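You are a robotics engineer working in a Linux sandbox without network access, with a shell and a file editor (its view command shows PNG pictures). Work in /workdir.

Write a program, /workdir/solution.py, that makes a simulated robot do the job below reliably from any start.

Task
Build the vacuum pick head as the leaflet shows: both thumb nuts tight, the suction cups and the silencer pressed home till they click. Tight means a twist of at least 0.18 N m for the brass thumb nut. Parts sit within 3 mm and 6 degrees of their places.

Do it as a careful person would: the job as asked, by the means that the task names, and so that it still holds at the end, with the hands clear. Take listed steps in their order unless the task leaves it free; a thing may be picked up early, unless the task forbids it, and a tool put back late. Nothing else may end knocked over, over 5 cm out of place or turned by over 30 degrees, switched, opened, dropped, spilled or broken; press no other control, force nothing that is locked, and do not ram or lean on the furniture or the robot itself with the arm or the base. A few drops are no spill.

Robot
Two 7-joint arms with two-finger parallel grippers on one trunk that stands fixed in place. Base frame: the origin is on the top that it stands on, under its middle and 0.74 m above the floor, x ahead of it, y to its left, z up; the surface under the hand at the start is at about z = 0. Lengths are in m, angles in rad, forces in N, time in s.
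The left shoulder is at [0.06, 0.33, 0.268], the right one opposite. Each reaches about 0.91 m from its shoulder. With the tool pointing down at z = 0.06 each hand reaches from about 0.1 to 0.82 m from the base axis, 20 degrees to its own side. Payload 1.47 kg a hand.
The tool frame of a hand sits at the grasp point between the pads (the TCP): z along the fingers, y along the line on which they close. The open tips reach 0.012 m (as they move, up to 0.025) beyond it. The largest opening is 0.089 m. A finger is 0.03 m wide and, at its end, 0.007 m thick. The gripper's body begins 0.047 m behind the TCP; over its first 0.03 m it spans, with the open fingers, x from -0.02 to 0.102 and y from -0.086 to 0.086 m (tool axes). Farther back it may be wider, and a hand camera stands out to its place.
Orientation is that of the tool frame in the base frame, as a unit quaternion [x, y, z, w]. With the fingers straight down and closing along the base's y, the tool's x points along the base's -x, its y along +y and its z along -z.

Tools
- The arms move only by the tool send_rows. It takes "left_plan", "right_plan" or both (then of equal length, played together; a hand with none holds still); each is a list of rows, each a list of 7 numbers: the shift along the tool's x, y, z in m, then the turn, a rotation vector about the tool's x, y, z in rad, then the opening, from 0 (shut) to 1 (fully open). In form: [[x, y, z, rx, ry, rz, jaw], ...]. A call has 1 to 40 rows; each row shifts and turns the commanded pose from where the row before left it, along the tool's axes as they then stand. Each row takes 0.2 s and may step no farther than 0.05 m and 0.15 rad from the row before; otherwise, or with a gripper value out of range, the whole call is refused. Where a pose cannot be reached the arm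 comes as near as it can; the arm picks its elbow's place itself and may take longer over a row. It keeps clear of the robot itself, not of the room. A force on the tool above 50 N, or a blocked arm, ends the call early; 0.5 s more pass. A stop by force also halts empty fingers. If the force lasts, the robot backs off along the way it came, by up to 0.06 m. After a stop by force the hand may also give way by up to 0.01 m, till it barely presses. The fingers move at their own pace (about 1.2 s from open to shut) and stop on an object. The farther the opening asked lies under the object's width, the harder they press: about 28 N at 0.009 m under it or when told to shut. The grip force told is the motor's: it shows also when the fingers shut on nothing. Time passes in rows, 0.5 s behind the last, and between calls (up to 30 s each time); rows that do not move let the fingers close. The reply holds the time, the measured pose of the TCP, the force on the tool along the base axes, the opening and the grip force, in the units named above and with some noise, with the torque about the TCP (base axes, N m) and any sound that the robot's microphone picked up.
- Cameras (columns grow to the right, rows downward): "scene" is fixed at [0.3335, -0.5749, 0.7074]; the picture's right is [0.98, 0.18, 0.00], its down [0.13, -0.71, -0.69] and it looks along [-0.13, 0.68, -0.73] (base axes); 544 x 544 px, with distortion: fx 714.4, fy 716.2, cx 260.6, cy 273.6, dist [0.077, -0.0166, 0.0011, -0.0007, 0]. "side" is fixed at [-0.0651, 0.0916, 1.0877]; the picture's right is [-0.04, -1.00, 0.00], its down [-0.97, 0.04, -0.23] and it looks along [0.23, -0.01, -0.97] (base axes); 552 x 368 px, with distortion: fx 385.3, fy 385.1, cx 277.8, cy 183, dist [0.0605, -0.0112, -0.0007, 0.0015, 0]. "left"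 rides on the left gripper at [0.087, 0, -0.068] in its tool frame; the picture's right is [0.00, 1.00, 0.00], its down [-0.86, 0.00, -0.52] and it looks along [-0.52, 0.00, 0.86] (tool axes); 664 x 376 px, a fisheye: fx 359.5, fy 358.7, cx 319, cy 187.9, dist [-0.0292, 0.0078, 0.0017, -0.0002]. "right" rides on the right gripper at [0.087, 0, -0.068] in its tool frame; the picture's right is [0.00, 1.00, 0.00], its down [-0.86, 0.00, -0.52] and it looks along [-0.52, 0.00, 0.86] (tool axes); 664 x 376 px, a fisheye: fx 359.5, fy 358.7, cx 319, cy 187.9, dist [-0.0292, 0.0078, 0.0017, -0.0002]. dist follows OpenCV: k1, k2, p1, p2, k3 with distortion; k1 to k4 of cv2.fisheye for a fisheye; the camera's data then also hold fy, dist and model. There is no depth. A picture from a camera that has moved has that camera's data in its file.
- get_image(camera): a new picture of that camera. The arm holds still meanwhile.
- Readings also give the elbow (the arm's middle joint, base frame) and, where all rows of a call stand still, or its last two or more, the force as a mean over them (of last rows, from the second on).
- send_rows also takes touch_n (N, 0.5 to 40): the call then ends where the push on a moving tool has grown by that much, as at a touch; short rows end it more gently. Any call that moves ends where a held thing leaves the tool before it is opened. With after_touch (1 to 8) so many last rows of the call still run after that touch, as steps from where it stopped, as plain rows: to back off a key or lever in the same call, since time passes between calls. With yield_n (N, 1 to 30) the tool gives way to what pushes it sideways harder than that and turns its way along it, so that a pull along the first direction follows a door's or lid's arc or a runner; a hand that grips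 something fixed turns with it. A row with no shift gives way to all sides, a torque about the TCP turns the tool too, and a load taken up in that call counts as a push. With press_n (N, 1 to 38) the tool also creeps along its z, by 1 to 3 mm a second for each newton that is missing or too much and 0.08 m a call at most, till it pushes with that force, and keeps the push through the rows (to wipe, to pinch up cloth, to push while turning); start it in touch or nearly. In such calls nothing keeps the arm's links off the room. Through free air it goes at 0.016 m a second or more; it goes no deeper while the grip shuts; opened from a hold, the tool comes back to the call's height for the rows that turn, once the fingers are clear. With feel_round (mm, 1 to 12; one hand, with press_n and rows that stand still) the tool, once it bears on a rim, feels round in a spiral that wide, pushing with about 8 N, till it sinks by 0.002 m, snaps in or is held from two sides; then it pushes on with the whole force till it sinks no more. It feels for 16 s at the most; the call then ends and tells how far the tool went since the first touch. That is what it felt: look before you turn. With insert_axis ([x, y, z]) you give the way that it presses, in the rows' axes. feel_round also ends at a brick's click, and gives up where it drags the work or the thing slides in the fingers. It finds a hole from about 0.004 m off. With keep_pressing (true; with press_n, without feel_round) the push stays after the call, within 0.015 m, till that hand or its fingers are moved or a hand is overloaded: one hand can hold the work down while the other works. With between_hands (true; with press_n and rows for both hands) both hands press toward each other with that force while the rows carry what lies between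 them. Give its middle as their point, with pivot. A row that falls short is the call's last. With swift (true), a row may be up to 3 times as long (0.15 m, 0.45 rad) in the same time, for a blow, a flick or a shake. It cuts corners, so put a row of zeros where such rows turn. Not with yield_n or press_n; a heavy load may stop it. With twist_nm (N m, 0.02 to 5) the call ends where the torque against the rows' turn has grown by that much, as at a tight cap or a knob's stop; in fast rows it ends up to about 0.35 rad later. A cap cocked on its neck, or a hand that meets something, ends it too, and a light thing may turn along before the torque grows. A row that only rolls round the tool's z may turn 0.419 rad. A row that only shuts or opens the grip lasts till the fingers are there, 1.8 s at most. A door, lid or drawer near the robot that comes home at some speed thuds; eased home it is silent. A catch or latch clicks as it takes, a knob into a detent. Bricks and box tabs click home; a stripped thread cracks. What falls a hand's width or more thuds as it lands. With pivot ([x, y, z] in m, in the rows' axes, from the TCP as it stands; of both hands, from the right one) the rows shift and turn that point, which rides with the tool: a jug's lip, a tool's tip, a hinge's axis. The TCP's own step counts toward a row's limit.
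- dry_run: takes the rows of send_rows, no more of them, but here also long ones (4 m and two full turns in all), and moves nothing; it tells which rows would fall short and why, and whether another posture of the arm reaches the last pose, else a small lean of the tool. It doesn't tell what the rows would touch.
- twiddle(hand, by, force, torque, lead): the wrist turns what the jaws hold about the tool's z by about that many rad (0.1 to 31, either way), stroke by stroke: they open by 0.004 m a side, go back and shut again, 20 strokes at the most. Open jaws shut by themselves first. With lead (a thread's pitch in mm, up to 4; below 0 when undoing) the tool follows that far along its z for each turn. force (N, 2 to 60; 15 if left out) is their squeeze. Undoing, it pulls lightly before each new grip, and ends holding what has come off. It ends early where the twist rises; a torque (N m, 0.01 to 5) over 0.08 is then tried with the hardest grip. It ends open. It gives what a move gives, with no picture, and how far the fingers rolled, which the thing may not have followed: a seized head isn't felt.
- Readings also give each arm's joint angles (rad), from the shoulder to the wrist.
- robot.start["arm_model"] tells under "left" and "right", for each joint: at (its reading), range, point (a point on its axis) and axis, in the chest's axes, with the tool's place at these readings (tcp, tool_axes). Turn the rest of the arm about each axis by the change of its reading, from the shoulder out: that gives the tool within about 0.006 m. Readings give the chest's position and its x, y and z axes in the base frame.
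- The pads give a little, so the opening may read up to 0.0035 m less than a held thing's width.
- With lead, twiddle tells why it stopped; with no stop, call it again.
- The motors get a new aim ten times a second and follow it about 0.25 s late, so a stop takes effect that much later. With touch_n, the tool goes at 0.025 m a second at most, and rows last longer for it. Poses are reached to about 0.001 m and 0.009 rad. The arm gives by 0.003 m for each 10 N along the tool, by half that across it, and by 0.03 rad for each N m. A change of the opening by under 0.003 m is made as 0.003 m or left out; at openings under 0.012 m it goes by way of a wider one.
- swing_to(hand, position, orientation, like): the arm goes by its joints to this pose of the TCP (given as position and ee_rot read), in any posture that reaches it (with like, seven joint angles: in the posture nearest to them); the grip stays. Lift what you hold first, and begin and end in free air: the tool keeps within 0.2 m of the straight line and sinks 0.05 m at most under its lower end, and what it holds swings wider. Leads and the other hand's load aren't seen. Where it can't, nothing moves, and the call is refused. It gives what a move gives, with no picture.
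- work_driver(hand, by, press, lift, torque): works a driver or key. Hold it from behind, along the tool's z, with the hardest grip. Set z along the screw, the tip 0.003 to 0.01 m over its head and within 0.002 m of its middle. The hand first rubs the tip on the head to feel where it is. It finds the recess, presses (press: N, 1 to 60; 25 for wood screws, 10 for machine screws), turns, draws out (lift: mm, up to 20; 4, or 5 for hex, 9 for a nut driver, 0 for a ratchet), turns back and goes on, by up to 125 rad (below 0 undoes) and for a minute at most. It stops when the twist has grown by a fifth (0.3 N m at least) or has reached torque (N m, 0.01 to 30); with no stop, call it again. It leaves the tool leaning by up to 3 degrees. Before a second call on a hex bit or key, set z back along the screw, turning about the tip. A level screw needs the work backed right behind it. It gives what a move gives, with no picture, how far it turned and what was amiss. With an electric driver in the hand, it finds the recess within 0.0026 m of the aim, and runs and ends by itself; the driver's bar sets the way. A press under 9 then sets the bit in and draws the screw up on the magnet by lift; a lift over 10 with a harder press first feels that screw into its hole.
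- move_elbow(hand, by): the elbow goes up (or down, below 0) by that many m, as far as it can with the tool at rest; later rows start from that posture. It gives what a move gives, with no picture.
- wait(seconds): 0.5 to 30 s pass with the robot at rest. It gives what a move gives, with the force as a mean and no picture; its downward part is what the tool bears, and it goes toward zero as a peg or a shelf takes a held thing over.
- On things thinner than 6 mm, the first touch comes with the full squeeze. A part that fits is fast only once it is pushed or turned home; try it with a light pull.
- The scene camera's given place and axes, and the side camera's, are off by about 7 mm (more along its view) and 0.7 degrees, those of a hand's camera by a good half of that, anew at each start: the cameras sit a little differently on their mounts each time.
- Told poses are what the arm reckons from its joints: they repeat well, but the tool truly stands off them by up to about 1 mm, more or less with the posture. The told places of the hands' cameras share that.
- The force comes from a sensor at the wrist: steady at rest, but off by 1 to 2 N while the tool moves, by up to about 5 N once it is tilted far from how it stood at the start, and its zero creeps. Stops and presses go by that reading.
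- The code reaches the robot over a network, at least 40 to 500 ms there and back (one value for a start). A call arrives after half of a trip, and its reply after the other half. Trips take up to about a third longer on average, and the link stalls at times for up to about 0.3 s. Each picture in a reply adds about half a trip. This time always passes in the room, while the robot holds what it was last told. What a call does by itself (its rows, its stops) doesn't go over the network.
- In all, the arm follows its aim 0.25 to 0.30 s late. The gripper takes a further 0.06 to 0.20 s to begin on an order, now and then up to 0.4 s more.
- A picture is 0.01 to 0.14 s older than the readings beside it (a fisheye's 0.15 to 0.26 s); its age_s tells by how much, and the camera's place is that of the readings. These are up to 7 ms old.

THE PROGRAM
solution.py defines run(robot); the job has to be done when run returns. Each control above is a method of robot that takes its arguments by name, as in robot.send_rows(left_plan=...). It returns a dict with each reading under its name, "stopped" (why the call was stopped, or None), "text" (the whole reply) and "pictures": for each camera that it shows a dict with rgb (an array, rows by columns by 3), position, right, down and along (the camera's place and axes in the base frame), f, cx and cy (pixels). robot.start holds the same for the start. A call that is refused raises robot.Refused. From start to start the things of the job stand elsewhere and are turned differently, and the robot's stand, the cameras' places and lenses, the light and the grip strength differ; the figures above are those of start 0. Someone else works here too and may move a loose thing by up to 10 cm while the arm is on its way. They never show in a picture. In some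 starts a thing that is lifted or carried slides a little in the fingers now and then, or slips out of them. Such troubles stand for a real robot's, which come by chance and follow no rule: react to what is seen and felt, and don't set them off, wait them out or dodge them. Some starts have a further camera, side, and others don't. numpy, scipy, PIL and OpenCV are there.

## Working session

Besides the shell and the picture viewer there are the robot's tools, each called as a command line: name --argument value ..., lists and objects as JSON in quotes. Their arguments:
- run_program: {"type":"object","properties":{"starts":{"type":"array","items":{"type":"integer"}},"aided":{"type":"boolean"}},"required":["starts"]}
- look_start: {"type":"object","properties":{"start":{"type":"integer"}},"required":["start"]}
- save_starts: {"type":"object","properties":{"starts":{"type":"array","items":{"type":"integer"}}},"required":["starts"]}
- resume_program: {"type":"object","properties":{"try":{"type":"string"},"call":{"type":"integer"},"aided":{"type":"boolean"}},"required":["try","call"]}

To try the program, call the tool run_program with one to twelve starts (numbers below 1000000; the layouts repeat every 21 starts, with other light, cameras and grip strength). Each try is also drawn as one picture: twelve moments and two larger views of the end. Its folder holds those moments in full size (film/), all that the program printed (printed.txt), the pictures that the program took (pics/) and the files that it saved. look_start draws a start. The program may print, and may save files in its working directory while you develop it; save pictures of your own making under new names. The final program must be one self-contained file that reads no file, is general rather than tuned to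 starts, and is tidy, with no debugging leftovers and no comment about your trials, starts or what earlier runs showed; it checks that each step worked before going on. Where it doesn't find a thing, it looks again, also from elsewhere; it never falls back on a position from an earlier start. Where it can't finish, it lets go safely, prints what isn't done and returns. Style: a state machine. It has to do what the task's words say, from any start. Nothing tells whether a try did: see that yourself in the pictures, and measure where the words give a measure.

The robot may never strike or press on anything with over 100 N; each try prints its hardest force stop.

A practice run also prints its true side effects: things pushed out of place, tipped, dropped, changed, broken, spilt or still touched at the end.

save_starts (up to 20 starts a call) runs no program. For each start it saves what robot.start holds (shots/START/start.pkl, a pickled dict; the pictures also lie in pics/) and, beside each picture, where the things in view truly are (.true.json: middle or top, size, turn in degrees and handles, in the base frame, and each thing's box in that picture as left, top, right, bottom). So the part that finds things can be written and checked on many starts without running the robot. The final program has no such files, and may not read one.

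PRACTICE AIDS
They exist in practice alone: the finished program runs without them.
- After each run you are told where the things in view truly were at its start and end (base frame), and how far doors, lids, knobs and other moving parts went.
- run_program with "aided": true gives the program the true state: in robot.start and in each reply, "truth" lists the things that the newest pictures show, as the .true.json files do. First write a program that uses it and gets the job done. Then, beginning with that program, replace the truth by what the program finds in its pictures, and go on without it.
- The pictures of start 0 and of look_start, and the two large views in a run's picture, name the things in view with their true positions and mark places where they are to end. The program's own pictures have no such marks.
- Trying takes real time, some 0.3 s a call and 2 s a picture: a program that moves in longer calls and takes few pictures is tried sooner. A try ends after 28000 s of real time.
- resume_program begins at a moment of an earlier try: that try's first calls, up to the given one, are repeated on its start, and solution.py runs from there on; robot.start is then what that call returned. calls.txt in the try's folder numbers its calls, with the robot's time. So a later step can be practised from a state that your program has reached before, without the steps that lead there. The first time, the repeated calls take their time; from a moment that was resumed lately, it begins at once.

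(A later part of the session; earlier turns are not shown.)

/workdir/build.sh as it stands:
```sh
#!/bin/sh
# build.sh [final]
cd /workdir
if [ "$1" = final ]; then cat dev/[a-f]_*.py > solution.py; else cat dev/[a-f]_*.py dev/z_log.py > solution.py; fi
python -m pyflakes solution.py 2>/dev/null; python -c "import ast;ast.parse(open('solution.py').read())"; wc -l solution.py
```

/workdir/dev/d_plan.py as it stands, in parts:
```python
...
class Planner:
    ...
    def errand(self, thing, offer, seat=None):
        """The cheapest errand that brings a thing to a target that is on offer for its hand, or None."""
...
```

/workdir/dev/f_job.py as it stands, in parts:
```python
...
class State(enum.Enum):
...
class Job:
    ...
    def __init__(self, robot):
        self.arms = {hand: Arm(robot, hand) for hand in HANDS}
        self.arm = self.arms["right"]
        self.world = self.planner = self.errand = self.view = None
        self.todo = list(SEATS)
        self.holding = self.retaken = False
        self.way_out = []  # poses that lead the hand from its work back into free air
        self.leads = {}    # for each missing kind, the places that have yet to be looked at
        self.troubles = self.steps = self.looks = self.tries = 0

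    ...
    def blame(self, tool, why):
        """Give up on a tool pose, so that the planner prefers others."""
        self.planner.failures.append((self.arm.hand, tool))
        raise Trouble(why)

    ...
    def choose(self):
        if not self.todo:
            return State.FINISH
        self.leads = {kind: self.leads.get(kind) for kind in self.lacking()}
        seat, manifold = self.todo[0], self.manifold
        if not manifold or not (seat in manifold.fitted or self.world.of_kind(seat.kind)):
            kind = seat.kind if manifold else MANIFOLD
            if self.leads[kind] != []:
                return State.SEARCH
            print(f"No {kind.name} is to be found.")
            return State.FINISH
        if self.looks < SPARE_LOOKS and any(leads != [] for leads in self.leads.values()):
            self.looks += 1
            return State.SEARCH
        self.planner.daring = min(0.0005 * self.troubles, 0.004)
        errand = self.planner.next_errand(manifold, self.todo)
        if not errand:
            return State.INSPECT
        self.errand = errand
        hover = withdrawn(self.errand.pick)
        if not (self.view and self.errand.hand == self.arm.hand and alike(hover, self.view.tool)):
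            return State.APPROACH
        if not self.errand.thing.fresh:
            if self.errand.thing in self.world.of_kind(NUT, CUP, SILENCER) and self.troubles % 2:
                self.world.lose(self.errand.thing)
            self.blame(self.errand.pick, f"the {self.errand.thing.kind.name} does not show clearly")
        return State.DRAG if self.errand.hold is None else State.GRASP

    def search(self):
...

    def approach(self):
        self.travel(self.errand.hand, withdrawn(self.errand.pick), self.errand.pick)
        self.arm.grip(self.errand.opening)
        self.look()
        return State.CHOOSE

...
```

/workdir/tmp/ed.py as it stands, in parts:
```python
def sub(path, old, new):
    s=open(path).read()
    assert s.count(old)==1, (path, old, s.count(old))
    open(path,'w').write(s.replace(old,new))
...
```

```bash
cd /workdir && cat dev/d_plan.py
```

```text
# ------------------------------------------------------------ planning ways

FIXED_BEADS = np.vstack([POST_BEADS, base_beads("left"), base_beads("right")])
COLUMNS = [Thing(COLUMN, flat(*base_of(hand))) for hand in HANDS] + [Thing(POST, np.eye(4))]
NO_LOAD = np.zeros((0, 4))
ROOMY, HIGH = 0.02, 0.33


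def parked(hand):
    return around_base(hand, 0.38, rad(-130), 0.4)


def arm_beads(hand, joints):
    """Spheres that cover an arm and its hand."""
    tool, links = arm_at(hand, joints)
    return np.vstack([links, place_beads(tool, BODY_BEADS), place_beads(tool, finger_beads(WIDEST / 2))])


class Space:
    """What one arm has to keep clear of: the table, some things and the rest of the robot."""

    def __init__(self, hand, things, other_joints):
        self.hand, self.solids = hand, Solids.of(things + COLUMNS)
        robot = np.vstack([FIXED_BEADS, arm_beads(OTHER[hand], other_joints) + [0, 0, 0, 0.012]])
        self.tree, self.radii = cKDTree(robot[:, :3]), np.r_[robot[:, 3], 0]

    def room(self, points, enough):
        """Distance of points from the things and from the rest of the robot."""
        far, index = self.tree.query(points, 2, distance_upper_bound=enough + 0.05)
        return np.minimum(self.solids.distance(points, enough), np.min(far - self.radii[index], axis=-1))

    def gap(self, joints, opening, load=NO_LOAD, low=False):
        """The room to spare for each set of joint angles; with low, the fingers may be at the table."""
        tools, links = arm_at(self.hand, joints)
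        groups = [(place_beads(tools, np.vstack([finger_beads(opening), load])), 0.001, 0.004),
                  (place_beads(tools, BODY_BEADS), 0.007, 0.015), (links[:, BEAD_LINK > 2], 0.022, 0.022)]
        gaps = [np.full(len(tools), ROOMY)]
        for spheres, from_things, from_robot in groups:
            centres, radii = spheres[..., :3], spheres[..., 3]
            enough = radii.max() + from_things + ROOMY
            gaps.append(np.min(self.solids.distance(centres, enough) - radii, axis=1) - from_things)
            far, index = self.tree.query(centres, 2, distance_upper_bound=enough + 0.05)
            gaps.append(np.min(np.min(far - self.radii[index], axis=2) - radii, axis=1) - from_robot)
            if not low or spheres is not groups[0][0]:
                gaps.append(np.min(centres[..., 2] - radii, axis=1) - from_things)
        ends = groups[0][0][:, ::4] + [0, 0, 0, 0.013]
        front = np.concatenate([ends, groups[1][0], links[:, BEAD_LINK == 6]], axis=1)[:, :, None]
        back = links[:, None, np.isin(BEAD_LINK, (1, 2))]
        apart = np.linalg.norm(front[..., :3] - back[..., :3], axis=-1) - front[..., 3] - back[..., 3]
        return np.min(gaps + [apart.min(axis=(1, 2)) - 0.015], axis=0)

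    def free(self, start, end, opening, load, margin):
        """Whether a swing keeps its distance; near its ends it need be no roomier than they are."""
        count = int(np.abs(end - start).max() / 0.06) + 3
        way = np.linspace(start, end, count)
        gaps = self.gap(way, opening, load)
        steps = np.linalg.norm(np.diff(arm_at(self.hand, way)[0][:, :3, 3], axis=0), axis=1)
        gone = np.r_[0, np.cumsum(steps)]
        needed = np.minimum(gaps[0] + 0.1 * gone, max(gaps[-1], 0) + 0.1 * (gone[-1] - gone))
        return np.all(gaps >= np.minimum(needed, margin) - 0.002)

    def route(self, start, goal, opening, load=NO_LOAD):
        """The quickest chain of swings from joint angles to a tool pose, as joint angles; a load is kept low."""
        stops = []
        for tool in (arm_at(self.hand, start)[0], goal):
            outward = np.r_[tool[:2, 3] - base_of(self.hand), 0]
            inward = unit(outward) * np.clip(np.linalg.norm(outward), 0.3, 0.45) - outward
            stops += [shifted(tool, pull * inward + max(rise, 0) * UP)
                      for pull, rise in ((0, 0.07), (1, 0.07), (0, HIGH - tool[2, 3]), (1, HIGH - tool[2, 3]))]
        for heading in rad([-100, -50, 0, 45, 85]):
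            stops += [around_base(self.hand, 0.33, heading, HIGH)]
            stops += [around_base(self.hand, radius, heading, 0.15) @ about(2, turn)
                      for radius, turn in ((0.33, 0), (0.22, np.pi / 2), (0.22, -np.pi / 2)) if len(load)]
        joints, room = posture(self.hand, np.array([goal] + stops))
        nodes = np.vstack([joints[0], start, joints[1:][room[1:] > 0]])
        falls = 10 * bool(len(load)) * np.maximum(arm_at(self.hand, nodes)[0][:, 2, 3] - 0.15, 0)
        for margin in (ROOMY, 0.01, 0.003):
            queue, done = [(0.0, 0.0, [1])], set()
            while queue:
                _, spent, chain = heapq.heappop(queue)
                last = chain[-1]
                if last in done or (done and not self.free(nodes[chain[-2]], nodes[last], opening, load, margin)):
                    continue
                if last == 0:
                    return [piece for a, b in zip(chain, chain[1:]) for piece in self.pieces(nodes[a], nodes[b])]
                done.add(last)
                for n in set(range(len(nodes))) - done:
                    cost = spent + 1 + falls[n] + np.abs(nodes[n] - nodes[last]).max()
                    heapq.heappush(queue, (cost + np.abs(nodes[n] - nodes[0]).max() + (n > 0), cost, chain + [n]))
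        raise Trouble("there is no free way for the arm")

    def pieces(self, start, end):
        """A swing, halved till each piece stays near its straight line."""
        points = arm_at(self.hand, np.linspace(start, end, 13))[0][:, :3, 3]
        bulge = np.linalg.norm(points - np.linspace(points[0], points[-1], 13), axis=1).max()
        if bulge < 0.16 and points[:, 2].min() > min(points[0, 2], points[-1, 2]) - 0.035:
            return [end]
        return self.pieces(start, (start + end) / 2) + self.pieces((start + end) / 2, end)


# --------------------------------------------------------- planning errands

YAWS = rad(np.arange(0, 360, 15))
HALF_TURNS = about(2, [0, np.pi])
LEANS = rad([0, 15, -15, 30, -30, 45, 60])
RISE, BACK = 0.045, 0.04  # the hand hovers so far above its work, and so far back along the fingers
LIFT = 0.02               # a part leaves and meets the table straight up and down over this height
SKIM = 0.004              # and is drawn out from under something at this one
NEAR = 0.03               # parts nearer to each other than this may hinder the fingers
PLAY = 0.016              # the open fingers stand so much wider than a part
SHIFTS = {FILTER: [0.028, 0.052], GASKET: [0.028, 0.055, 0.095], PLATE: [0.012]}  # of grasps from the middle
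STEEP = rad(24)           # a flat part that leans more would roll up between the fingers
NUT_TIP = 7 / 6           # quarter turns from upright at which an overturned nut drops onto its rim
SPOTS = np.dstack(np.mgrid[-0.1:0.62:0.02, -0.84:0.85:0.02, 0:1][:, :, :, 0]).reshape(-1, 3)


def withdrawn(tool, rise=RISE, back=BACK):
    return shifted(tool @ lifted(-back), rise * UP)


def alike(one, other):
    """Whether two tool poses are so near that what was seen from one holds for the other."""
    change = inverse(one) @ other
    return np.linalg.norm(change[:3, 3]) < 0.03 and np.linalg.norm(turn_of(change)) < 0.4


def lowest_corner(tool, width):
    """Height of the lowest corner of fingers that are shut on a width."""
    x, y, z, height = np.moveaxis(tool[..., 2, :], -1, 0)
    return height + tip(width) * z - HALF_FINGER * abs(x) - (width / 2 + 0.007) * abs(y)


def above(tool, width, level):
    """A tool pose, raised if need be till fingers that are shut on a width are above a level."""
    return shifted(tool, np.maximum(level - lowest_corner(tool, width), 0)[..., None] * UP)


def grasp(kind, lean, x, level):
    """The tool's pose over a stance, with the fingers' lowest corner at x and at a level."""
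    return tool_at((x, 0, level), 0, lean) @ pose((np.copysign(HALF_FINGER, lean), 0, -tip(kind.width)))


def tipping_grasp(kind):
    """The grasp on a lying part with which its far end can be stood on the table."""
    return grasp(kind, rad(60), kind.top / 2 - 0.0165, 0.001)


def centred_grasp(kind, lean, shift, level, waist):
    rise, slope = max(waist - level, 0.002), np.tan(abs(lean)) + 1e-9
    ahead = min(rise / slope, 2 * HALF_FINGER / np.cos(lean) - rise * slope)
    return grasp(kind, lean, shift - np.copysign(1, lean) * (ahead - rise * slope) / 2, level)


def upright_grasp(kind):
    return centred_grasp(kind, 0.0, 0.0, max(kind.levels[0], 0.0), kind.waist)


def grasps(thing):
    """The ways to take a thing, the best first: a cost, an opening and the tool's pose over its stance."""
    if aslant(thing, STEEP):
        return []
    kind, quarters = thing.kind, attitude(thing) * thing.kind.round
    levels, waist = [(kind.levels, kind.waist), ([0.001, 0.0055], kind.width / 2), (kind.levels[:1], kind.waist)][quarters]
    shifts = [0] + [side * shift for shift in SHIFTS.get(kind, []) for side in (1, -1)]
    out = [(2 * abs(lean) + 0.4 * n + 15 * abs(shift), centred_grasp(kind, lean, shift, level, waist))
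           for lean in LEANS for n, level in enumerate(levels) for shift in shifts]
    if quarters == 1 or (quarters and kind is not NUT):
        out.append((0.0, resting(kind, quarters) @ inverse(resting(kind, 1)) @ tipping_grasp(kind)))
    return sorted(((cost + toll, kind.width + play, tool) for cost, tool in out
                   for toll, play in ((0, PLAY), (0.6, 0.007))), key=lambda way: way[0])


def spins_of(kind):
    return about(2, YAWS) if kind.round else HALF_TURNS


def frames_at(points, yaws):
    return shifted(np.tile(about(2, yaws), (len(points), 1, 1)), np.repeat(points, len(yaws), axis=0))


def apart(thing, other):
    spheres = place_beads(other.frame, other.beads())
    return np.min(Solids.of([thing]).distance(spheres[:, :3]) - spheres[:, 3])


def escape(thing):
    """The shift that brings a thing out from under the bulge of an arm's base."""
    spheres = place_beads(thing.frame, thing.beads())
    away = spheres[:, :2] - base_of("left" if thing.middle[1] > 0 else "right")
    lacking = COLUMN.width / 2 + 0.012 + spheres[:, 3] - np.linalg.norm(away, axis=1)
    return np.r_[unit(away[np.argmax(lacking)]) * max(lacking.max(), 0), 0]


def spread(frames, costs, count, step):
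    """The indices of the cheapest frames that differ from each other."""
    costs, out = np.array(costs, float), []
    while len(out) < count and np.isfinite(costs).any():
        out.append(np.argmin(costs))
        unlike = (frames - frames[out[-1]])[:, :2] * [0.1, 0, 0, 1]
        costs[np.linalg.norm(unlike, axis=(1, 2)) < step] = np.inf
    return out


@dataclass
class Errand:
    """One part to be taken by one hand to its seat or, with no seat, to a free spot."""
    hand: str
    thing: Thing
    opening: float
    pick: np.ndarray            # the tool's pose as it grips
    hold: np.ndarray            # the part's frame in the tool's; None if it is dragged under the shut fingers
    target: np.ndarray = None   # the part's frame where it is left
    seat: Seat = None
    cost: float = 0.0

    @property
    def place(self):
        return self.target @ inverse(self.hold)


class Planner:
    """Chooses errands and places to look from, by what is known of the table."""

    def __init__(self, world, arm):
        self.world, self.arm = world, arm
        self.failures = []  # hands and tool poses that have let it down
        self.tried = []     # spots on which parts have been left on the way to the present seat
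        self.daring = 0.0   # by how much the safety margins may be cut where nothing else will do
        self.bed = None     # the manifold's frame, once that has been found fit for the work

    def space(self, hand, things):
        walls = [Thing(WALL, flat(easel.middle[0] + np.copysign(0.135, easel.middle[0]), 0))
                 for easel in self.world.of_kind(EASEL)]
        return Space(hand, things + walls, posture(OTHER[hand], parked(OTHER[hand]))[0])

    def toll(self, space, way, opening, load=NO_LOAD):
        """What it costs to bring the hand to each of some poses, the first stack of a way; inf if it can't."""
        tools = way[0]
        costs, snug = np.zeros(len(tools)), np.zeros(len(tools))
        for stage in way:
            live = np.flatnonzero(np.isfinite(costs))
            joints, room = posture(space.hand, stage[live])
            costs[live[room <= 0]] = np.inf
            live, joints, room = live[room > 0], joints[room > 0], room[room > 0]
            if not len(live):
                return costs
            gap = space.gap(joints, opening, load, low=True)
            snug[live] = np.max([snug[live], 1.5 - 375 * gap, 0.3 - 20 * gap, 1 - 8 * room], axis=0)
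            costs[live[gap < -self.daring]] = np.inf
        if space.hand == self.arm.hand:
            costs[live] += 0.2 * np.minimum(np.abs(joints - self.arm.joints).max(axis=1) ** 0.5 * 2, 4)
        else:
            costs += 1.5
        grudge = sum(np.maximum(1 - np.linalg.norm((tools - failed)[:, :3] * [.07, 0, .07, 1], axis=(1, 2)) / 0.06, 0)
                     for hand, failed in self.failures if hand == space.hand)
        costs += np.where(grudge < 1.7, 3.0 * grudge, np.inf)
        overhang = -self.world.inland(place_beads(tools, BODY_BEADS)).min(axis=1)
        return costs + snug + 20 * np.maximum(overhang, 0)

    def work_toll(self, space, tools, kind, opening, seat=None, slide=0.0):
        """The same for poses in which the fingers take or leave a part, on a seat or elsewhere."""
        costs, live = np.full(len(tools), np.inf), lowest_corner(tools, kind.width) > -0.002
        if seat:
            tools = above(tools, kind.width, MANIFOLD.top + 0.002)
            live &= lean_of(tools) < (0.06 if kind is NUT else 0.6)
        if live.any():
            tools, rise = tools[live], RISE if seat else LIFT
            way = [withdrawn(tools, 0, back) for back in (0, BACK / 2, BACK)]
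            way += [shifted(tools, slide + rise * UP), withdrawn(tools)]
            costs[live] = self.toll(space, way, opening, finger_beads(kind.width))
        return costs

    def picks(self, thing, hand, opening, over):
        """Errands that take a thing in one grasp: the best, or one for each hold that comes of it."""
        spins = HALF_TURNS if attitude(thing) == 1 else spins_of(thing.kind)
        floor = 0.0003 if thing in self.world.things else MANIFOLD.top + 0.002
        tools = above(stance(thing) @ spins @ over, thing.kind.width, floor)
        holds = inverse(tools) @ (thing.frame if spins is HALF_TURNS else
                                  stance(thing) @ spins @ resting(thing.kind, attitude(thing)))
        if (Solids([(thing.kind, holds[0])]).distance(BODY_BEADS[:, :3]) - BODY_BEADS[:, 3]).min() < 0.004:
            return []
        space, slide = self.space(hand, self.world.without(thing)), escape(thing)
        costs = self.work_toll(space, tools, thing.kind, opening, slide=slide)
        live = np.isfinite(costs)
< truncated lines 287-321 >
...nts of the table, from 0 (not at all) to 1."""
        space = self.space(hand, self.world.of_kind(EASEL))
        radius = np.linalg.norm(points[..., :2] - base_of(hand), axis=-1)
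        room = np.minimum(*(space.room(points * [1, 1, 0] + z * UP, 0.13) for z in (0.12, 0.22)))
        return np.clip(np.min([(radius - .21) / .06, (.71 - radius) / .1, (room - .05) / .08], axis=0), 0, 1)

    def clearance(self, kind, frames, things):
        """The free room round a kind in each of some frames on the table."""
        half = kind.half_length - kind.width / 2
        points = carry(frames, np.vstack([beads((-half, 0, z), (half, 0, z), 0, 0.035)[:, :3] for z in (0.008, 0.04)]))
        room = np.minimum(self.space(HANDS[0], things).room(points, 0.08), self.world.inland(points) - 0.02)
        return room.min(axis=-1) - kind.width / 2

    def free_targets(self, thing, hand, bed, shunned=None):
        """Frames with costs where a hand may leave a part, handy for its seat on a manifold in the frame bed."""
        kind, others, spins = thing.kind, self.world.without(thing), spins_of(thing.kind)
        place = carry(bed, (next((seat.x for seat in SEATS if seat.kind is kind), 0), 0, 0))
        wanted = {taker: self.ease(taker, place) + 0.001 for taker in HANDS}
        worth = self.ease(hand, SPOTS) * np.max([self.ease(taker, SPOTS) * wanted[taker] for taker in HANDS], axis=0)
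        yaws = YAWS[:1 if kind.round else 12]
        frames, worth = frames_at(SPOTS[worth > 0], yaws), np.repeat(worth[worth > 0], len(yaws))
        room = self.clearance(kind, frames, others + [Thing(MANIFOLD, bed)] * (kind is not MANIFOLD))
        if shunned:
            room *= self.clearance(kind, frames, [shunned]) > NEAR + 0.005
        costs = (np.where(room > 0.006, 40 * np.maximum(0.04 - room, 0), np.inf) - np.log(worth)
                 + 2 * np.linalg.norm(frames[:, :3, 3] - thing.middle, axis=1))
        costs += sum(2 * (np.linalg.norm(frames[:, :2, 3] - spot[:2], axis=1) < 0.04) for spot in self.tried)
        chosen = spread(frames, costs, 7, 0.07)
        frames, costs = (frames[chosen, None] @ spins).reshape(-1, 4, 4), np.repeat(costs[chosen], len(spins))

        def onward(over):
            return np.array([self.work_toll(self.space(taker, others), frames @ over, kind, kind.width + PLAY)
                             for taker in HANDS])

        taking = onward(upright_grasp(kind)) - np.log([[wanted[taker]] for taker in HANDS])
        upright = costs + np.repeat(taking.reshape(2, -1, len(spins)).min(axis=(0, 2)), len(spins))
        if aslant(thing):
            return frames @ inverse(stance(thing)) @ thing.frame, upright
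        if not attitude(thing):
            return frames, upright
        lying = upright + 4 + onward(HALF_TURNS[1] @ tipping_grasp(kind)).min(axis=0)
        tips = (0, NUT_TIP if kind is NUT and attitude(thing) == 2 else 1, 2)
        return (np.vstack([frames @ resting(kind, quarters) for quarters in tips[:attitude(thing) + 1]]),
                np.concatenate([upright, lying, upright + 14][:attitude(thing) + 1]))

    def put_aside(self, thing, bed, shunned=None):
        """An errand that takes a part to a free spot, or else makes room round it; None if there is none."""
        for part in self.riders(thing) or [thing] + self.neighbours(thing):
            shun = shunned if part is thing else thing
            errand = not self.riders(part) and self.errand(part, lambda hand: self.free_targets(part, hand, bed, shun))
            if errand:
                return errand
        return None

    def shift_any(self, things, bed, shunned=None):
        """An errand that puts one of some things aside or, as a last resort, drags it; None if there is none."""
        lifts = (self.put_aside(thing, bed, shunned) for thing in things)
        drags = (self.dragging(part) for thing in things for part in self.riders(thing) + [thing])
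        return next(filter(None, itertools.chain(lifts, drags)), None)

    def dragging(self, thing):
        """An errand that drags a part toward free room under the shut fingers, or None."""
        others, ways = self.world.without(thing), circle(0, 0.05, 0, 16)
        level = np.tile(flat(*thing.middle[:2], yaw_of(thing.frame)), (len(ways), 1, 1))
        rooms = sum(self.clearance(thing.kind, shifted(level, share * ways), others) for share in (0.2, 0.5, 1))
        spheres = place_beads(thing.frame, thing.beads())
        tools, errands = [], []
        for share in [0] if thing.kind.round else [0, 0.8, -0.8]:
            point = thing.middle + share * thing.kind.half_length * thing.frame[:3, 0]
            near = spheres[np.linalg.norm(spheres[:, :2] - point[:2], axis=1) < 0.03]
            point[2] = np.max(near[:, 2] + near[:, 3])
            tools += [above(tool_at(point, YAWS + yaw_of(thing.frame), lean) @ lifted(-tip(0)), 0.0, point[2])
                      for lean in LEANS]
        tools = np.vstack(tools)
        for n, hand in itertools.product(np.argsort(-rooms)[:3], HANDS):
            stages = [tools, shifted(tools, ways[n]), withdrawn(tools, RISE, 0), withdrawn(tools)]
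            costs = self.toll(self.space(hand, others), stages, 0.0) + 2 * lean_of(tools) - 40 * rooms[n]
            costs += 20 * np.linalg.norm(tools[:, :3, 3] - thing.middle, axis=1)
            costs += 4 * np.abs(tools[:, :3, 1] @ thing.frame[:3, 0])
            errands.append(Errand(hand, thing, 0.03, tools[np.argmin(costs)], None, shifted(thing.frame, ways[n]),
                                  cost=costs.min()))
        return min((errand for errand in errands if errand.cost < np.inf), key=lambda errand: errand.cost, default=None)

    def neighbours(self, thing):
        """The parts so near to a thing that they may be in the way of the fingers, the nearest first."""
        near = [other for other in self.world.loose(thing) if apart(thing, other) < NEAR]
        return sorted(near, key=lambda other: apart(thing, other))

    def riders(self, thing):
        """The parts that lie on a thing, or in its way out."""
        drawn = replace(thing, frame=shifted(thing.frame, escape(thing)))
        return [other for other in self.world.loose(thing)
                if (other.middle[2] > thing.middle[2] + 0.004 and apart(thing, other) < 0.002)
                or apart(drawn, other) < min(apart(thing, other), 0) - 0.002]

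    def beds(self, manifold, seats):
        """Frames in which the manifold could be worked on, the best first; its present one may be among them."""
        loose = self.world.loose(manifold)
        fixed = self.world.without(manifold, *loose)
        frames = frames_at(SPOTS[np.max([self.ease(hand, SPOTS) for hand in HANDS], axis=0) > 0], YAWS)
        room = self.clearance(MANIFOLD, frames, fixed)
        frames, room = np.vstack([manifold.frame[None], frames[room > 0.008]]), np.r_[1, room[room > 0.008]]
        eases = {x: np.array([self.ease(hand, carry(frames, (x, 0, 0))) for hand in HANDS])
                 for x in {0.0} | {seat.x for seat in seats}}

        def handling(thing, x):
            radii = np.linalg.norm(thing.middle[:2] - [base_of(hand) for hand in HANDS], axis=1)
            handed_over = 4.0 * (abs(radii - 0.46) > 0.28)[:, None]
            return np.min(np.where(eases[x] > 0, 1.5 * (1 - eases[x]), np.inf) + handed_over, axis=0)

        costs = 4 + handling(manifold, 0.0) + 2 * np.linalg.norm(frames[:, :3, 3] - manifold.middle, axis=1)
        costs += 60 * np.maximum(0.035 - room, 0)
        for thing in loose:
            spheres = place_beads(thing.frame, thing.beads())[::3 if thing.kind is GASKET else 1]
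            local = np.abs((spheres[:, :3] - frames[:, None, :3, 3]) @ frames[:, :3, :2]) - [.137, .024]
            room = np.min(np.linalg.norm(np.maximum(local, 0), axis=-1) - spheres[:, 3], axis=1)
            costs += np.where(room < 0.012, 4.5, 50 * np.maximum(0.035 - room, 0))
        costs[0] = 0
        for seat in seats:
            parts = self.world.of_kind(seat.kind) or [manifold]
            costs += handling(parts[SEATS.index(seat) % len(parts)], seat.x)
        return (frames[n] for n in spread(frames, costs, 16, 0.05) if self.workable(frames[n], seats, fixed))

    def workable(self, frame, seats, things):
        """Whether some hand can put a part on each of these seats of a manifold in this frame."""
        for seat in seats:
            built = Thing(MANIFOLD, frame, fitted={done: done.place for done in SEATS[:SEATS.index(seat)]})
            tools, opening = frame @ seat.place @ spins_of(seat.kind) @ upright_grasp(seat.kind), seat.kind.width + PLAY
            if all(np.isinf(self.work_toll(self.space(hand, things + [built]), tools, seat.kind, opening, seat).min())
                   for hand in HANDS):
                return False
        return True

    def next_errand(self, manifold, seats):
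        """What to do next toward filling some seats; None if nothing can be done."""
        if self.bed is None or np.abs(self.bed - manifold.frame).max() > 0.03:
            return self.bedding(manifold, seats)
        errand = self.toward(seats[0], manifold)
        self.bed = self.bed if errand else None
        return errand

    def bedding(self, manifold, seats):
        """The next errand toward a good place for the manifold or, if it lies in one, toward the first seat."""
        beds = []
        for frame in self.beds(manifold, seats):
            if np.array_equal(frame, manifold.frame):
                self.bed = frame
                return self.toward(seats[0], manifold)
            beds.append(frame)
            in_way = [thing for thing in self.world.loose(manifold) if apart(Thing(MANIFOLD, frame), thing) < 0.012]
            in_way += self.riders(manifold)
            errand = (self.put_aside(in_way[0], frame) if in_way
                      else self.errand(manifold, lambda hand: (frame[None], 0.0)))
            if errand:
                return errand
        return self.shift_any([manifold], beds[0]) if beds else None

    def toward(self, seat, manifold):
        """The next errand toward filling a seat, or toward finishing the part that is on it."""
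        def to_seat(part):
            return self.errand(part, lambda hand: (manifold.frame @ seat.place @ spins_of(seat.kind), 0.0), seat)

        parts = sorted(self.world.of_kind(seat.kind), key=lambda part: distance(part.frame, self.arm.tool))
        errands = []
        if seat in manifold.fitted:
            place, parts = manifold.fitted.pop(seat), []
            errands = [to_seat(Thing(seat.kind, manifold.frame @ place, fresh=manifold.fresh))]
            manifold.fitted[seat] = place
        in_way = self.riders(manifold)
        for part in [] if in_way else parts:
            if not (attitude(part) or aslant(part) or self.riders(part)):
                errands.append(to_seat(part))
                if errands[-1] and errands[-1].hand == self.arm.hand and errands[-1].cost < 4:
                    break
        if any(errands):
            return min(filter(None, errands), key=lambda errand: errand.cost)
        if not in_way and not self.workable(manifold.frame, [seat], self.world.without(manifold)):
            in_way, parts = self.neighbours(manifold), []
        return self.shift_any(in_way or parts, manifold.frame, manifold)

    def renewed(self, errand, manifold):
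        """An errand whose part is in the hand, with its target checked or chosen anew."""
        errand, seat, options = replace(errand, cost=0.0), errand.seat, []
        if seat and manifold and not self.riders(manifold):
            options = [self.deliver(errand, manifold.frame @ seat.place @ spins_of(seat.kind), 0.0, seat)]
        elif not seat and errand.target is not None:
            spot = stance(Thing(errand.thing.kind, errand.target))
            if self.clearance(errand.thing.kind, spot, self.world.things) > 0.003:
                options = [self.deliver(errand, errand.target[None], 0.0)]
        if not options or np.isinf(options[0].cost):
            bed = manifold.frame if manifold else errand.thing.frame
            options = [self.deliver(errand, *self.free_targets(errand.thing, errand.hand, bed))]
        if np.isinf(options[0].cost):
            raise Trouble(f"there is no place to leave the {errand.thing.kind.name}")
        return options[0]

    def lookout(self, errand):
        """The pose from which to look at a target: to one side of it if the part would hide it."""
        hover = withdrawn(errand.place)
        if errand.thing.kind.round:
            return hover
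        tools = hover @ pose([(0, 0.076, 0), (0, -0.076, 0), (0, 0, 0)])
        load = place_beads(errand.hold, errand.thing.beads())
        space = self.space(errand.hand, self.world.things)
        return tools[np.argmin(self.toll(space, [tools], errand.thing.kind.width, load) + [0, 0, 10])]

    def vantage(self, point, distance):
        """A hand and a tool pose from which its camera has a clear view of a point; None if there is none."""
        tools = np.vstack([tool_at(point, YAWS, lean) @ lifted(-distance) for lean in rad([0, 20, -20, 40])])
        eyes, costs = carry(tools, MOUNT[:3, 3]), []
        for hand in HANDS:
            space = self.space(hand, self.world.things)
            hidden = space.room(np.linspace(eyes, 0.8 * point + 0.2 * eyes, 8), 0.02).min(axis=0) < 0.005
            costs.append(self.toll(space, [tools], WIDEST) + np.where(hidden, np.inf, 2 * lean_of(tools)))
        hand, best = np.unravel_index(np.argmin(costs), np.shape(costs))
        return (HANDS[hand], tools[best]) if np.isfinite(costs[hand][best]) else None

    def leads(self, kind):
        """Points at which a missing kind may be found, each with the distance to look from."""
        world = self.world
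        centre = world.lost_at.get(kind, self.arm.tool[:3, 3])
        points = SPOTS[(world.inland(SPOTS) > 0.01) & (self.space(self.arm.hand, world.of_kind(EASEL)).room(SPOTS, 0.02) > 0.01)]
        points = points[np.argsort(np.linalg.norm(points - centre, axis=1))][::3] + 0.01 * UP
        suspects = [thing for thing in world.loose() if kind.round and thing.kind.round and thing.seen_from > 0.3]
        suspects.sort(key=lambda thing: (thing.kind.colour != kind.colour, -thing.seen_from))
        return ([(centre, 0.2)] * (kind in world.lost_at) + [(thing.middle, 0.11) for thing in suspects]
                + [(point, far) for far in (0.26, 0.15) for point in points])

    def stroke(self, arm, opening):
        """The wrist's angles between which the hand can roll where it stands."""
        angles = np.arange(-2.8, 2.81, 0.1)
        joints = np.c_[np.tile(arm.joints[:6], (len(angles), 1)), SIDE[arm.hand] * angles]
        blocked = angles[self.space(arm.hand, self.world.things).gap(joints, opening) < 0.001]
        return (min(arm.wrist, max(blocked[blocked < arm.wrist], default=-2.9) + 0.1),
                max(arm.wrist, min(blocked[blocked > arm.wrist], default=2.9) - 0.1))
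```

```bash
cd /workdir && cat dev/e_arms.py && cat dev/z_log.py && cat tmp/ed.py && ls dev
```

```text
# ------------------------------------------------------------ driving an arm

GIVE = np.array([0.00012, 0.00012, 0.00035])  # a little less than the arm yields to each newton


class Arm:
    """One arm: the pose and opening it was last told, and its newest readings."""

    def __init__(self, robot, hand):
        self.robot, self.hand, self.clicked = robot, hand, False
        self.note(robot.start)
        self.aim, self.width, self.free_force = self.tool, self.opening, self.force
        self.mount, self.tint = MOUNT, None

    def note(self, reply):
        def read(name):
            return np.array(reply[f"{self.hand}_{name}"], float)
        self.tool = pose(read("position"), Rotation.from_quat(read("ee_rot")).as_rotvec())
        self.joints, self.opening = read("joint angles"), float(read("opening"))
        self.wrist = SIDE[self.hand] * self.joints[6]  # grows as the tool turns about its z
        self.force, self.torque = read("force"), read("wrist_torque")
        self.clicked |= "snap" in str(reply.get("heard"))

    @property
    def load(self):
        """How hard it pushes down."""
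        return self.force[2] - self.free_force[2]

    def call(self, control, **arguments):
        """Use a control and take its readings; tells whether it was stopped."""
        reply = getattr(self.robot, control)(**arguments)
        self.note(reply)
        if reply["stopped"]:
            self.aim = self.tool
        return bool(reply["stopped"])

    def plan(self, rows):
        jaw = min(self.width / WIDEST, 1.0)
        return {f"{self.hand}_plan": [[*map(float, row), jaw] for row in rows]}

    def send(self, rows, **options):
        return self.call("send_rows", **self.plan(rows), **options)

    def rows(self, way, step):
        """Rows that lead in straight lines through some poses."""
        rows = []
        for start, end in zip([self.aim, *way], way):
            change = inverse(start) @ end
            shift, turn = change[:3, 3], turn_of(change)
            count = int(max(1, np.ceil(np.linalg.norm(shift) / step), np.ceil(np.linalg.norm(turn) / 0.14)))
            rows += [np.r_[carry(pose(turn=-turn * n / count), shift), turn] / count for n in range(count)]
        return rows

    def reaches(self, way):
        reply = self.robot.dry_run(**self.plan(self.rows(way, 0.03)))
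        return "every row is in reach" in reply["text"]

    def go(self, *way, step):
        """Move through some poses; tells whether it was stopped."""
        rows, self.aim = self.rows(way, step), way[-1]
        return self.send(rows)

    def move(self, *way):
        """Move through free air."""
        if self.go(*way, step=0.03) or distance(self.tool, self.aim) > 0.008:
            self.aim = self.tool
            raise Trouble("a move was cut short")
        self.free_force = self.force

    def feel(self, goal, force, step=0.004):
        """Move toward a pose till the push grows by a force; tells whether it did."""
        rows, self.aim = self.rows([goal], step), goal
        return self.send(rows, touch_n=force)

    def swing(self, joints, tool=None, halvings=4):
        """Go by the joints to a posture; if that is refused, in two halves, and the last bit by rows."""
        tool = arm_at(self.hand, joints)[0] if tool is None else tool
        try:
            if self.call("swing_to", hand=self.hand, position=tool[:3, 3].tolist(), like=joints.tolist(),
                         orientation=Rotation.from_matrix(tool[:3, :3]).as_quat().tolist()):
                raise Trouble("a swing was stopped")
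            self.aim = tool
        except self.robot.Refused:
            if np.abs(joints - self.joints).max() > 0.3 and halvings:
                self.swing((self.joints + joints) / 2, halvings=halvings - 1)
                self.swing(joints, tool, halvings - 1)
            elif np.abs(joints - self.joints).max() < 0.4 and self.reaches([tool]):
                self.move(tool)
            else:
                raise Trouble("a swing was refused") from None

    def travel(self, space, tool, load=NO_LOAD):
        *stops, end = space.route(self.joints, tool, self.opening, load)
        for joints in stops:
            self.swing(joints)
        self.swing(end, tool)

    def bear(self, push, leash=0.03):
        """Push straight down with a force, or pull, and give way to all side forces.

        It ends at a click, or where the tool has gone as far as the leash; tells whether the force was reached.
        """
        start, clicked = self.tool, self.clicked
        for _ in range(14):
            excess = self.force - self.free_force - push * UP
            if np.all(np.abs(excess) < np.array([3, 3, 1]) * (1 + 0.03 * push)):
                return True
            if self.clicked != clicked or distance(self.tool, start) > leash:
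                break
            step = GIVE * excess
            if self.go(shifted(self.aim, step * min(0.004 / np.linalg.norm(step), 1)), step=0.0021):
                break
        return False

    def lower(self, height, push):
        """Go straight down to a height, pushing with no more than a force; tells whether something bears."""
        if self.tool[2, 3] > height + 0.003 and self.load < 1.5:
            self.feel(shifted(self.aim, (height - self.tool[2, 3]) * UP), 3, 0.002)
        for _ in range(16):
            way = self.tool[2, 3] - height
            if way < 0.0005 or self.load > push - 1:
                break
            self.go(shifted(self.aim, -min(way, GIVE[2] * (push - self.load)) * UP), step=0.0021)
        return self.load > 2.5

    def rub(self, way):
        """Slide to and fro by a shift."""
        self.go(shifted(self.aim, way), shifted(self.aim, -way), self.aim, step=0.001)

    def feel_round(self, push):
        """Feel round for the way in, pushing straight down, and ease off again."""
        self.send([np.zeros(6)] * 5, press_n=push, feel_round=4, insert_axis=(-self.aim[2, :3]).tolist())
        self.bear(0)
        self.aim = self.tool

    def roll(self, angle, step, lead=0.0, **options):
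        """Turn about the fingers' axis, following a thread's lead; tells whether it was stopped."""
        count = int(abs(angle) / step) + 1
        row = np.array([0, 0, lead / (2 * np.pi), 0, 0, 1]) * angle / count
        self.aim = self.aim @ pose(row[:3] * count, row[3:] * count)
        return self.send([row] * count, **options)

    def grips(self, kind):
        return self.width == 0 and abs(self.opening - kind.width) < 0.004

    def grip(self, width):
        if abs(width - self.width) > 0.001:
            self.width = width
            self.send([np.zeros(6)])

    def picture(self):
        self.call("wait", seconds=0.5)
        return self.robot.get_image(camera=self.hand)["pictures"][self.hand]


# ---- development logging (not part of the final program)
import pickle, time, traceback, base64
RESUME=''
def run(robot):
    log=[]; last={}; tr=open('trace.txt','w',buffering=1); cpu=[time.process_time()]
    def say(*a): print(f"{last.get('clock',0):7.1f}",*a,file=tr)
    def f3(v): return '['+' '.join(f'{x:.4f}' for x in v)+']'
    class R:
        Refused=robot.Refused; start=robot.start
        def __getattr__(s,n):
            def f(**k):
                r=getattr(robot,n)(**k)
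                if 'left_position' in r: last.update({a:v for a,v in r.items() if a not in('pictures','truth','text')})
                h=k.get('hand') or k.get('camera') or ('left' if 'left_plan' in k else 'right')
                if n=='get_image':
                    p=dict(r['pictures'][h]); p['png']=cv2.imencode('.png',p.pop('rgb'))[1]
                    log.append(dict(cam=h,pic=p,read=dict(last),truth=r.get('truth'),before=snap())); say('  picture',len(log)-1)
                elif n=='dry_run':
                    if 'every row is in reach' not in r['text']: say('  dry_run',r['text'][:300].replace('\n',' '))
                elif n!='wait':
                    o={a:b for a,b in k.items() if a in('touch_n','press_n','feel_round','twist_nm')}
                    ex={a:b for a,b in r.items() if not a.startswith(('left','right','chest','stop')) and a not in('text','truth','pictures','clock','head pan, tilt')}
                    say('  ',n,h[0],len(k.get(h+'_plan',[])),o or '',f3(r[h+'_position']),r[h+'_force'],r[h+'_wrist_torque'],r[h+'_opening'],np.round(r[h+'_joint angles'],1).tolist(),(r['stopped'] or '')[:110],ex or '')
                    if n=='swing_to' and np.abs(np.array(r[h+'_joint angles'])-k['like']).max()>.2: say('  POSTURE OFF',np.round(k['like'],1))
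                return r
            return f
    job=Job(R())
    def pack(t): return dict(kind=t.kind.name,frame=t.frame.copy(),seen_from=t.seen_from,fresh=t.fresh,fitted={SEATS.index(s):z.copy() for s,z in t.fitted.items()})
    def snap():
        w=job.world; e=job.errand
        if not w: return None
        return dict(things=[pack(t) for t in w.things],missing=[pack(t) for t in w.missing],edges=w.edges,held=pack(e.thing) if job.holding else None,hold=e.hold.copy() if job.holding else None,todo=len(job.todo),mounts={h:a.mount for h,a in job.arms.items()},tints={h:a.tint for h,a in job.arms.items()})
    look=job.look
    def look2():
        look(); log[-1]['after']=snap()
    job.look=look2
    for st in State:
        if st is State.END: continue
        def wrap_state(fn,name):
            def g():
                say(name); t=time.process_time()
                if name=='RELEASE' and job.errand.seat: say('  off',job.errand.seat.name,np.round(1e3*(inverse(job.errand.place)@job.arm.tool)[:3,3],1).tolist())
                try: nxt=fn()
                except Exception as x:
                    say('TROUBLE',name,x); print(f"[{last.get('clock',0):.0f} p{len(log)-1}]",end=' ')
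                    if not isinstance(x,(Trouble,robot.Refused)):
                        traceback.print_exc(file=tr); fr=traceback.extract_tb(x.__traceback__)[-1]; print('BUG',fr.name,fr.lineno,end=' '); job.troubles+=5
                    raise
                finally: cpu.append(time.process_time()-t)
                e=job.errand
                if name=='CHOOSE' and nxt in(State.APPROACH,State.GRASP,State.DRAG): say('  errand',e.hand,e.thing.kind.name,'att',attitude(e.thing),'->',e.seat.name if e.seat else 'aside' if e.hold is not None else 'DRAG',f'cost {e.cost:.1f} open {e.opening:.3f} lean {np.degrees(np.arcsin(e.pick[2,0])):.0f}',f3(e.pick[:3,3]),f3(e.target[:3,3]),f'cpu {cpu[-1]:.1f}')
                return nxt
            return g
        setattr(job,st.name.lower(),wrap_state(getattr(job,st.name.lower()),st.name))
    if RESUME:
        sn=pickle.loads(base64.b64decode(RESUME));K={k.name:k for k in (*FLAT_KINDS,*PARTS)}
        def unpack(t): return Thing(K[t['kind']],t['frame'].copy(),t['seen_from'],t['fresh'],{SEATS[i]:lifted(z,SEATS[i].x) if np.ndim(z)==0 else z for i,z in t['fitted'].items()})
        def survey():
            w=job.world=World.__new__(World);w.things=[unpack(t) for t in sn['things']];w.missing=[unpack(t) for t in sn['missing']];w.edges=sn['edges'];w.lost_at={}
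            job.todo=SEATS[len(SEATS)-sn['todo']:len(SEATS)-sn['todo']+sn['n']];job.arm=job.arms[sn['hand']];job.planner=Planner(w,job.arm)
            for h,a in job.arms.items(): a.mount,a.tint=sn['mounts'][h],sn['tints'][h]
            job.arm.send([np.zeros(6)]);job.arm.swing(job.arm.joints,job.arm.tool);job.look();exec(sn['code'],globals(),dict(job=job,say=say));return State.CHOOSE
        job.survey=survey
    try: job.run()
    except Exception: traceback.print_exc(limit=-4,file=tr); print(traceback.format_exc(limit=-3))
    print(f"clock {last.get('clock')} pictures {len(log)} cpu {sum(cpu[1:]):.0f}")
    pickle.dump(log,open('log.pkl','wb'))
def sub(path, old, new):
    s=open(path).read()
    assert s.count(old)==1, (path, old, s.count(old))
    open(path,'w').write(s.replace(old,new))
def between(path, start, end, new):
    s=open(path).read()
    assert s.count(start)==1,(start,s.count(start))
    a=s.index(start); b=s.index(end,a+1)
    open(path,'w').write(s[:a]+new+s[b:])
A,B,C,D,E,F=['/workdir/dev/'+n for n in 'a_head.py b_things.py c_sight.py d_plan.py e_arms.py f_job.py'.split()]
a_head.py
b_things.py
c_sight.py
d_plan.py
e1.py
e2.py
e3.py
e4.py
e5.py
e_arms.py
f_job.py
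x_drop.py
x_lift.py
x_post.py
x_survey.py
xlib.py
z_log.py
```

```bash
cd /workdir && cat > tmp/p.py <<'EOF'
from ed import *
sub(F,"self.troubles = self.steps = self.looks = self.tries = 0","self.troubles = self.steps = self.looks = self.hovers = self.tries = 0")
sub(F,"min(0.0005 * self.troubles, 0.004)","min(0.0005 * (self.troubles + self.hovers // 2), 0.004)")
sub(F,"""        return State.DRAG if self.errand.hold is None else State.GRASP
""","""        self.hovers = 0
        return State.DRAG if self.errand.hold is None else State.GRASP
""")
sub(F,"""    def approach(self):
""","""    def approach(self):
        self.hovers += 1
        if self.hovers % 8 == 0:
            self.blame(self.errand.pick, "no grasp stands up to a closer look")
""")
EOF
cd tmp && python p.py && cd .. && ./build.sh && export OMP_NUM_THREADS=1 && P=0.3 timeout 560 python tmp/smoke.py 6 2>&1 | tail -20
```

```text
2340 solution.py
RELEASE: the gasket is not home
CARRY: the cup plate is not in the fingers
CHOOSE: the suction cup does not show clearly
CARRY: the manifold does not show clearly
CARRY: the cup plate is not in the fingers
LAY_IN: the cup plate does not find its way in
CARRY: the thumb nut is not in the fingers
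CARRY: the manifold does not show clearly
CARRY: the thumb nut is not in the fingers
CARRY: the thumb nut is not in the fingers
CHOOSE: the thumb nut does not show clearly
RELEASE: the suction cup is not home
INSERT: the suction cup does not find its way in
CARRY: the suction cup is not in the fingers
CHOOSE: the suction cup does not show clearly
CHOOSE: the suction cup does not show clearly
INSERT: the suction cup does not find its way in
CARRY: the silencer is not in the fingers
The pick head is built.
6 calls 527
```

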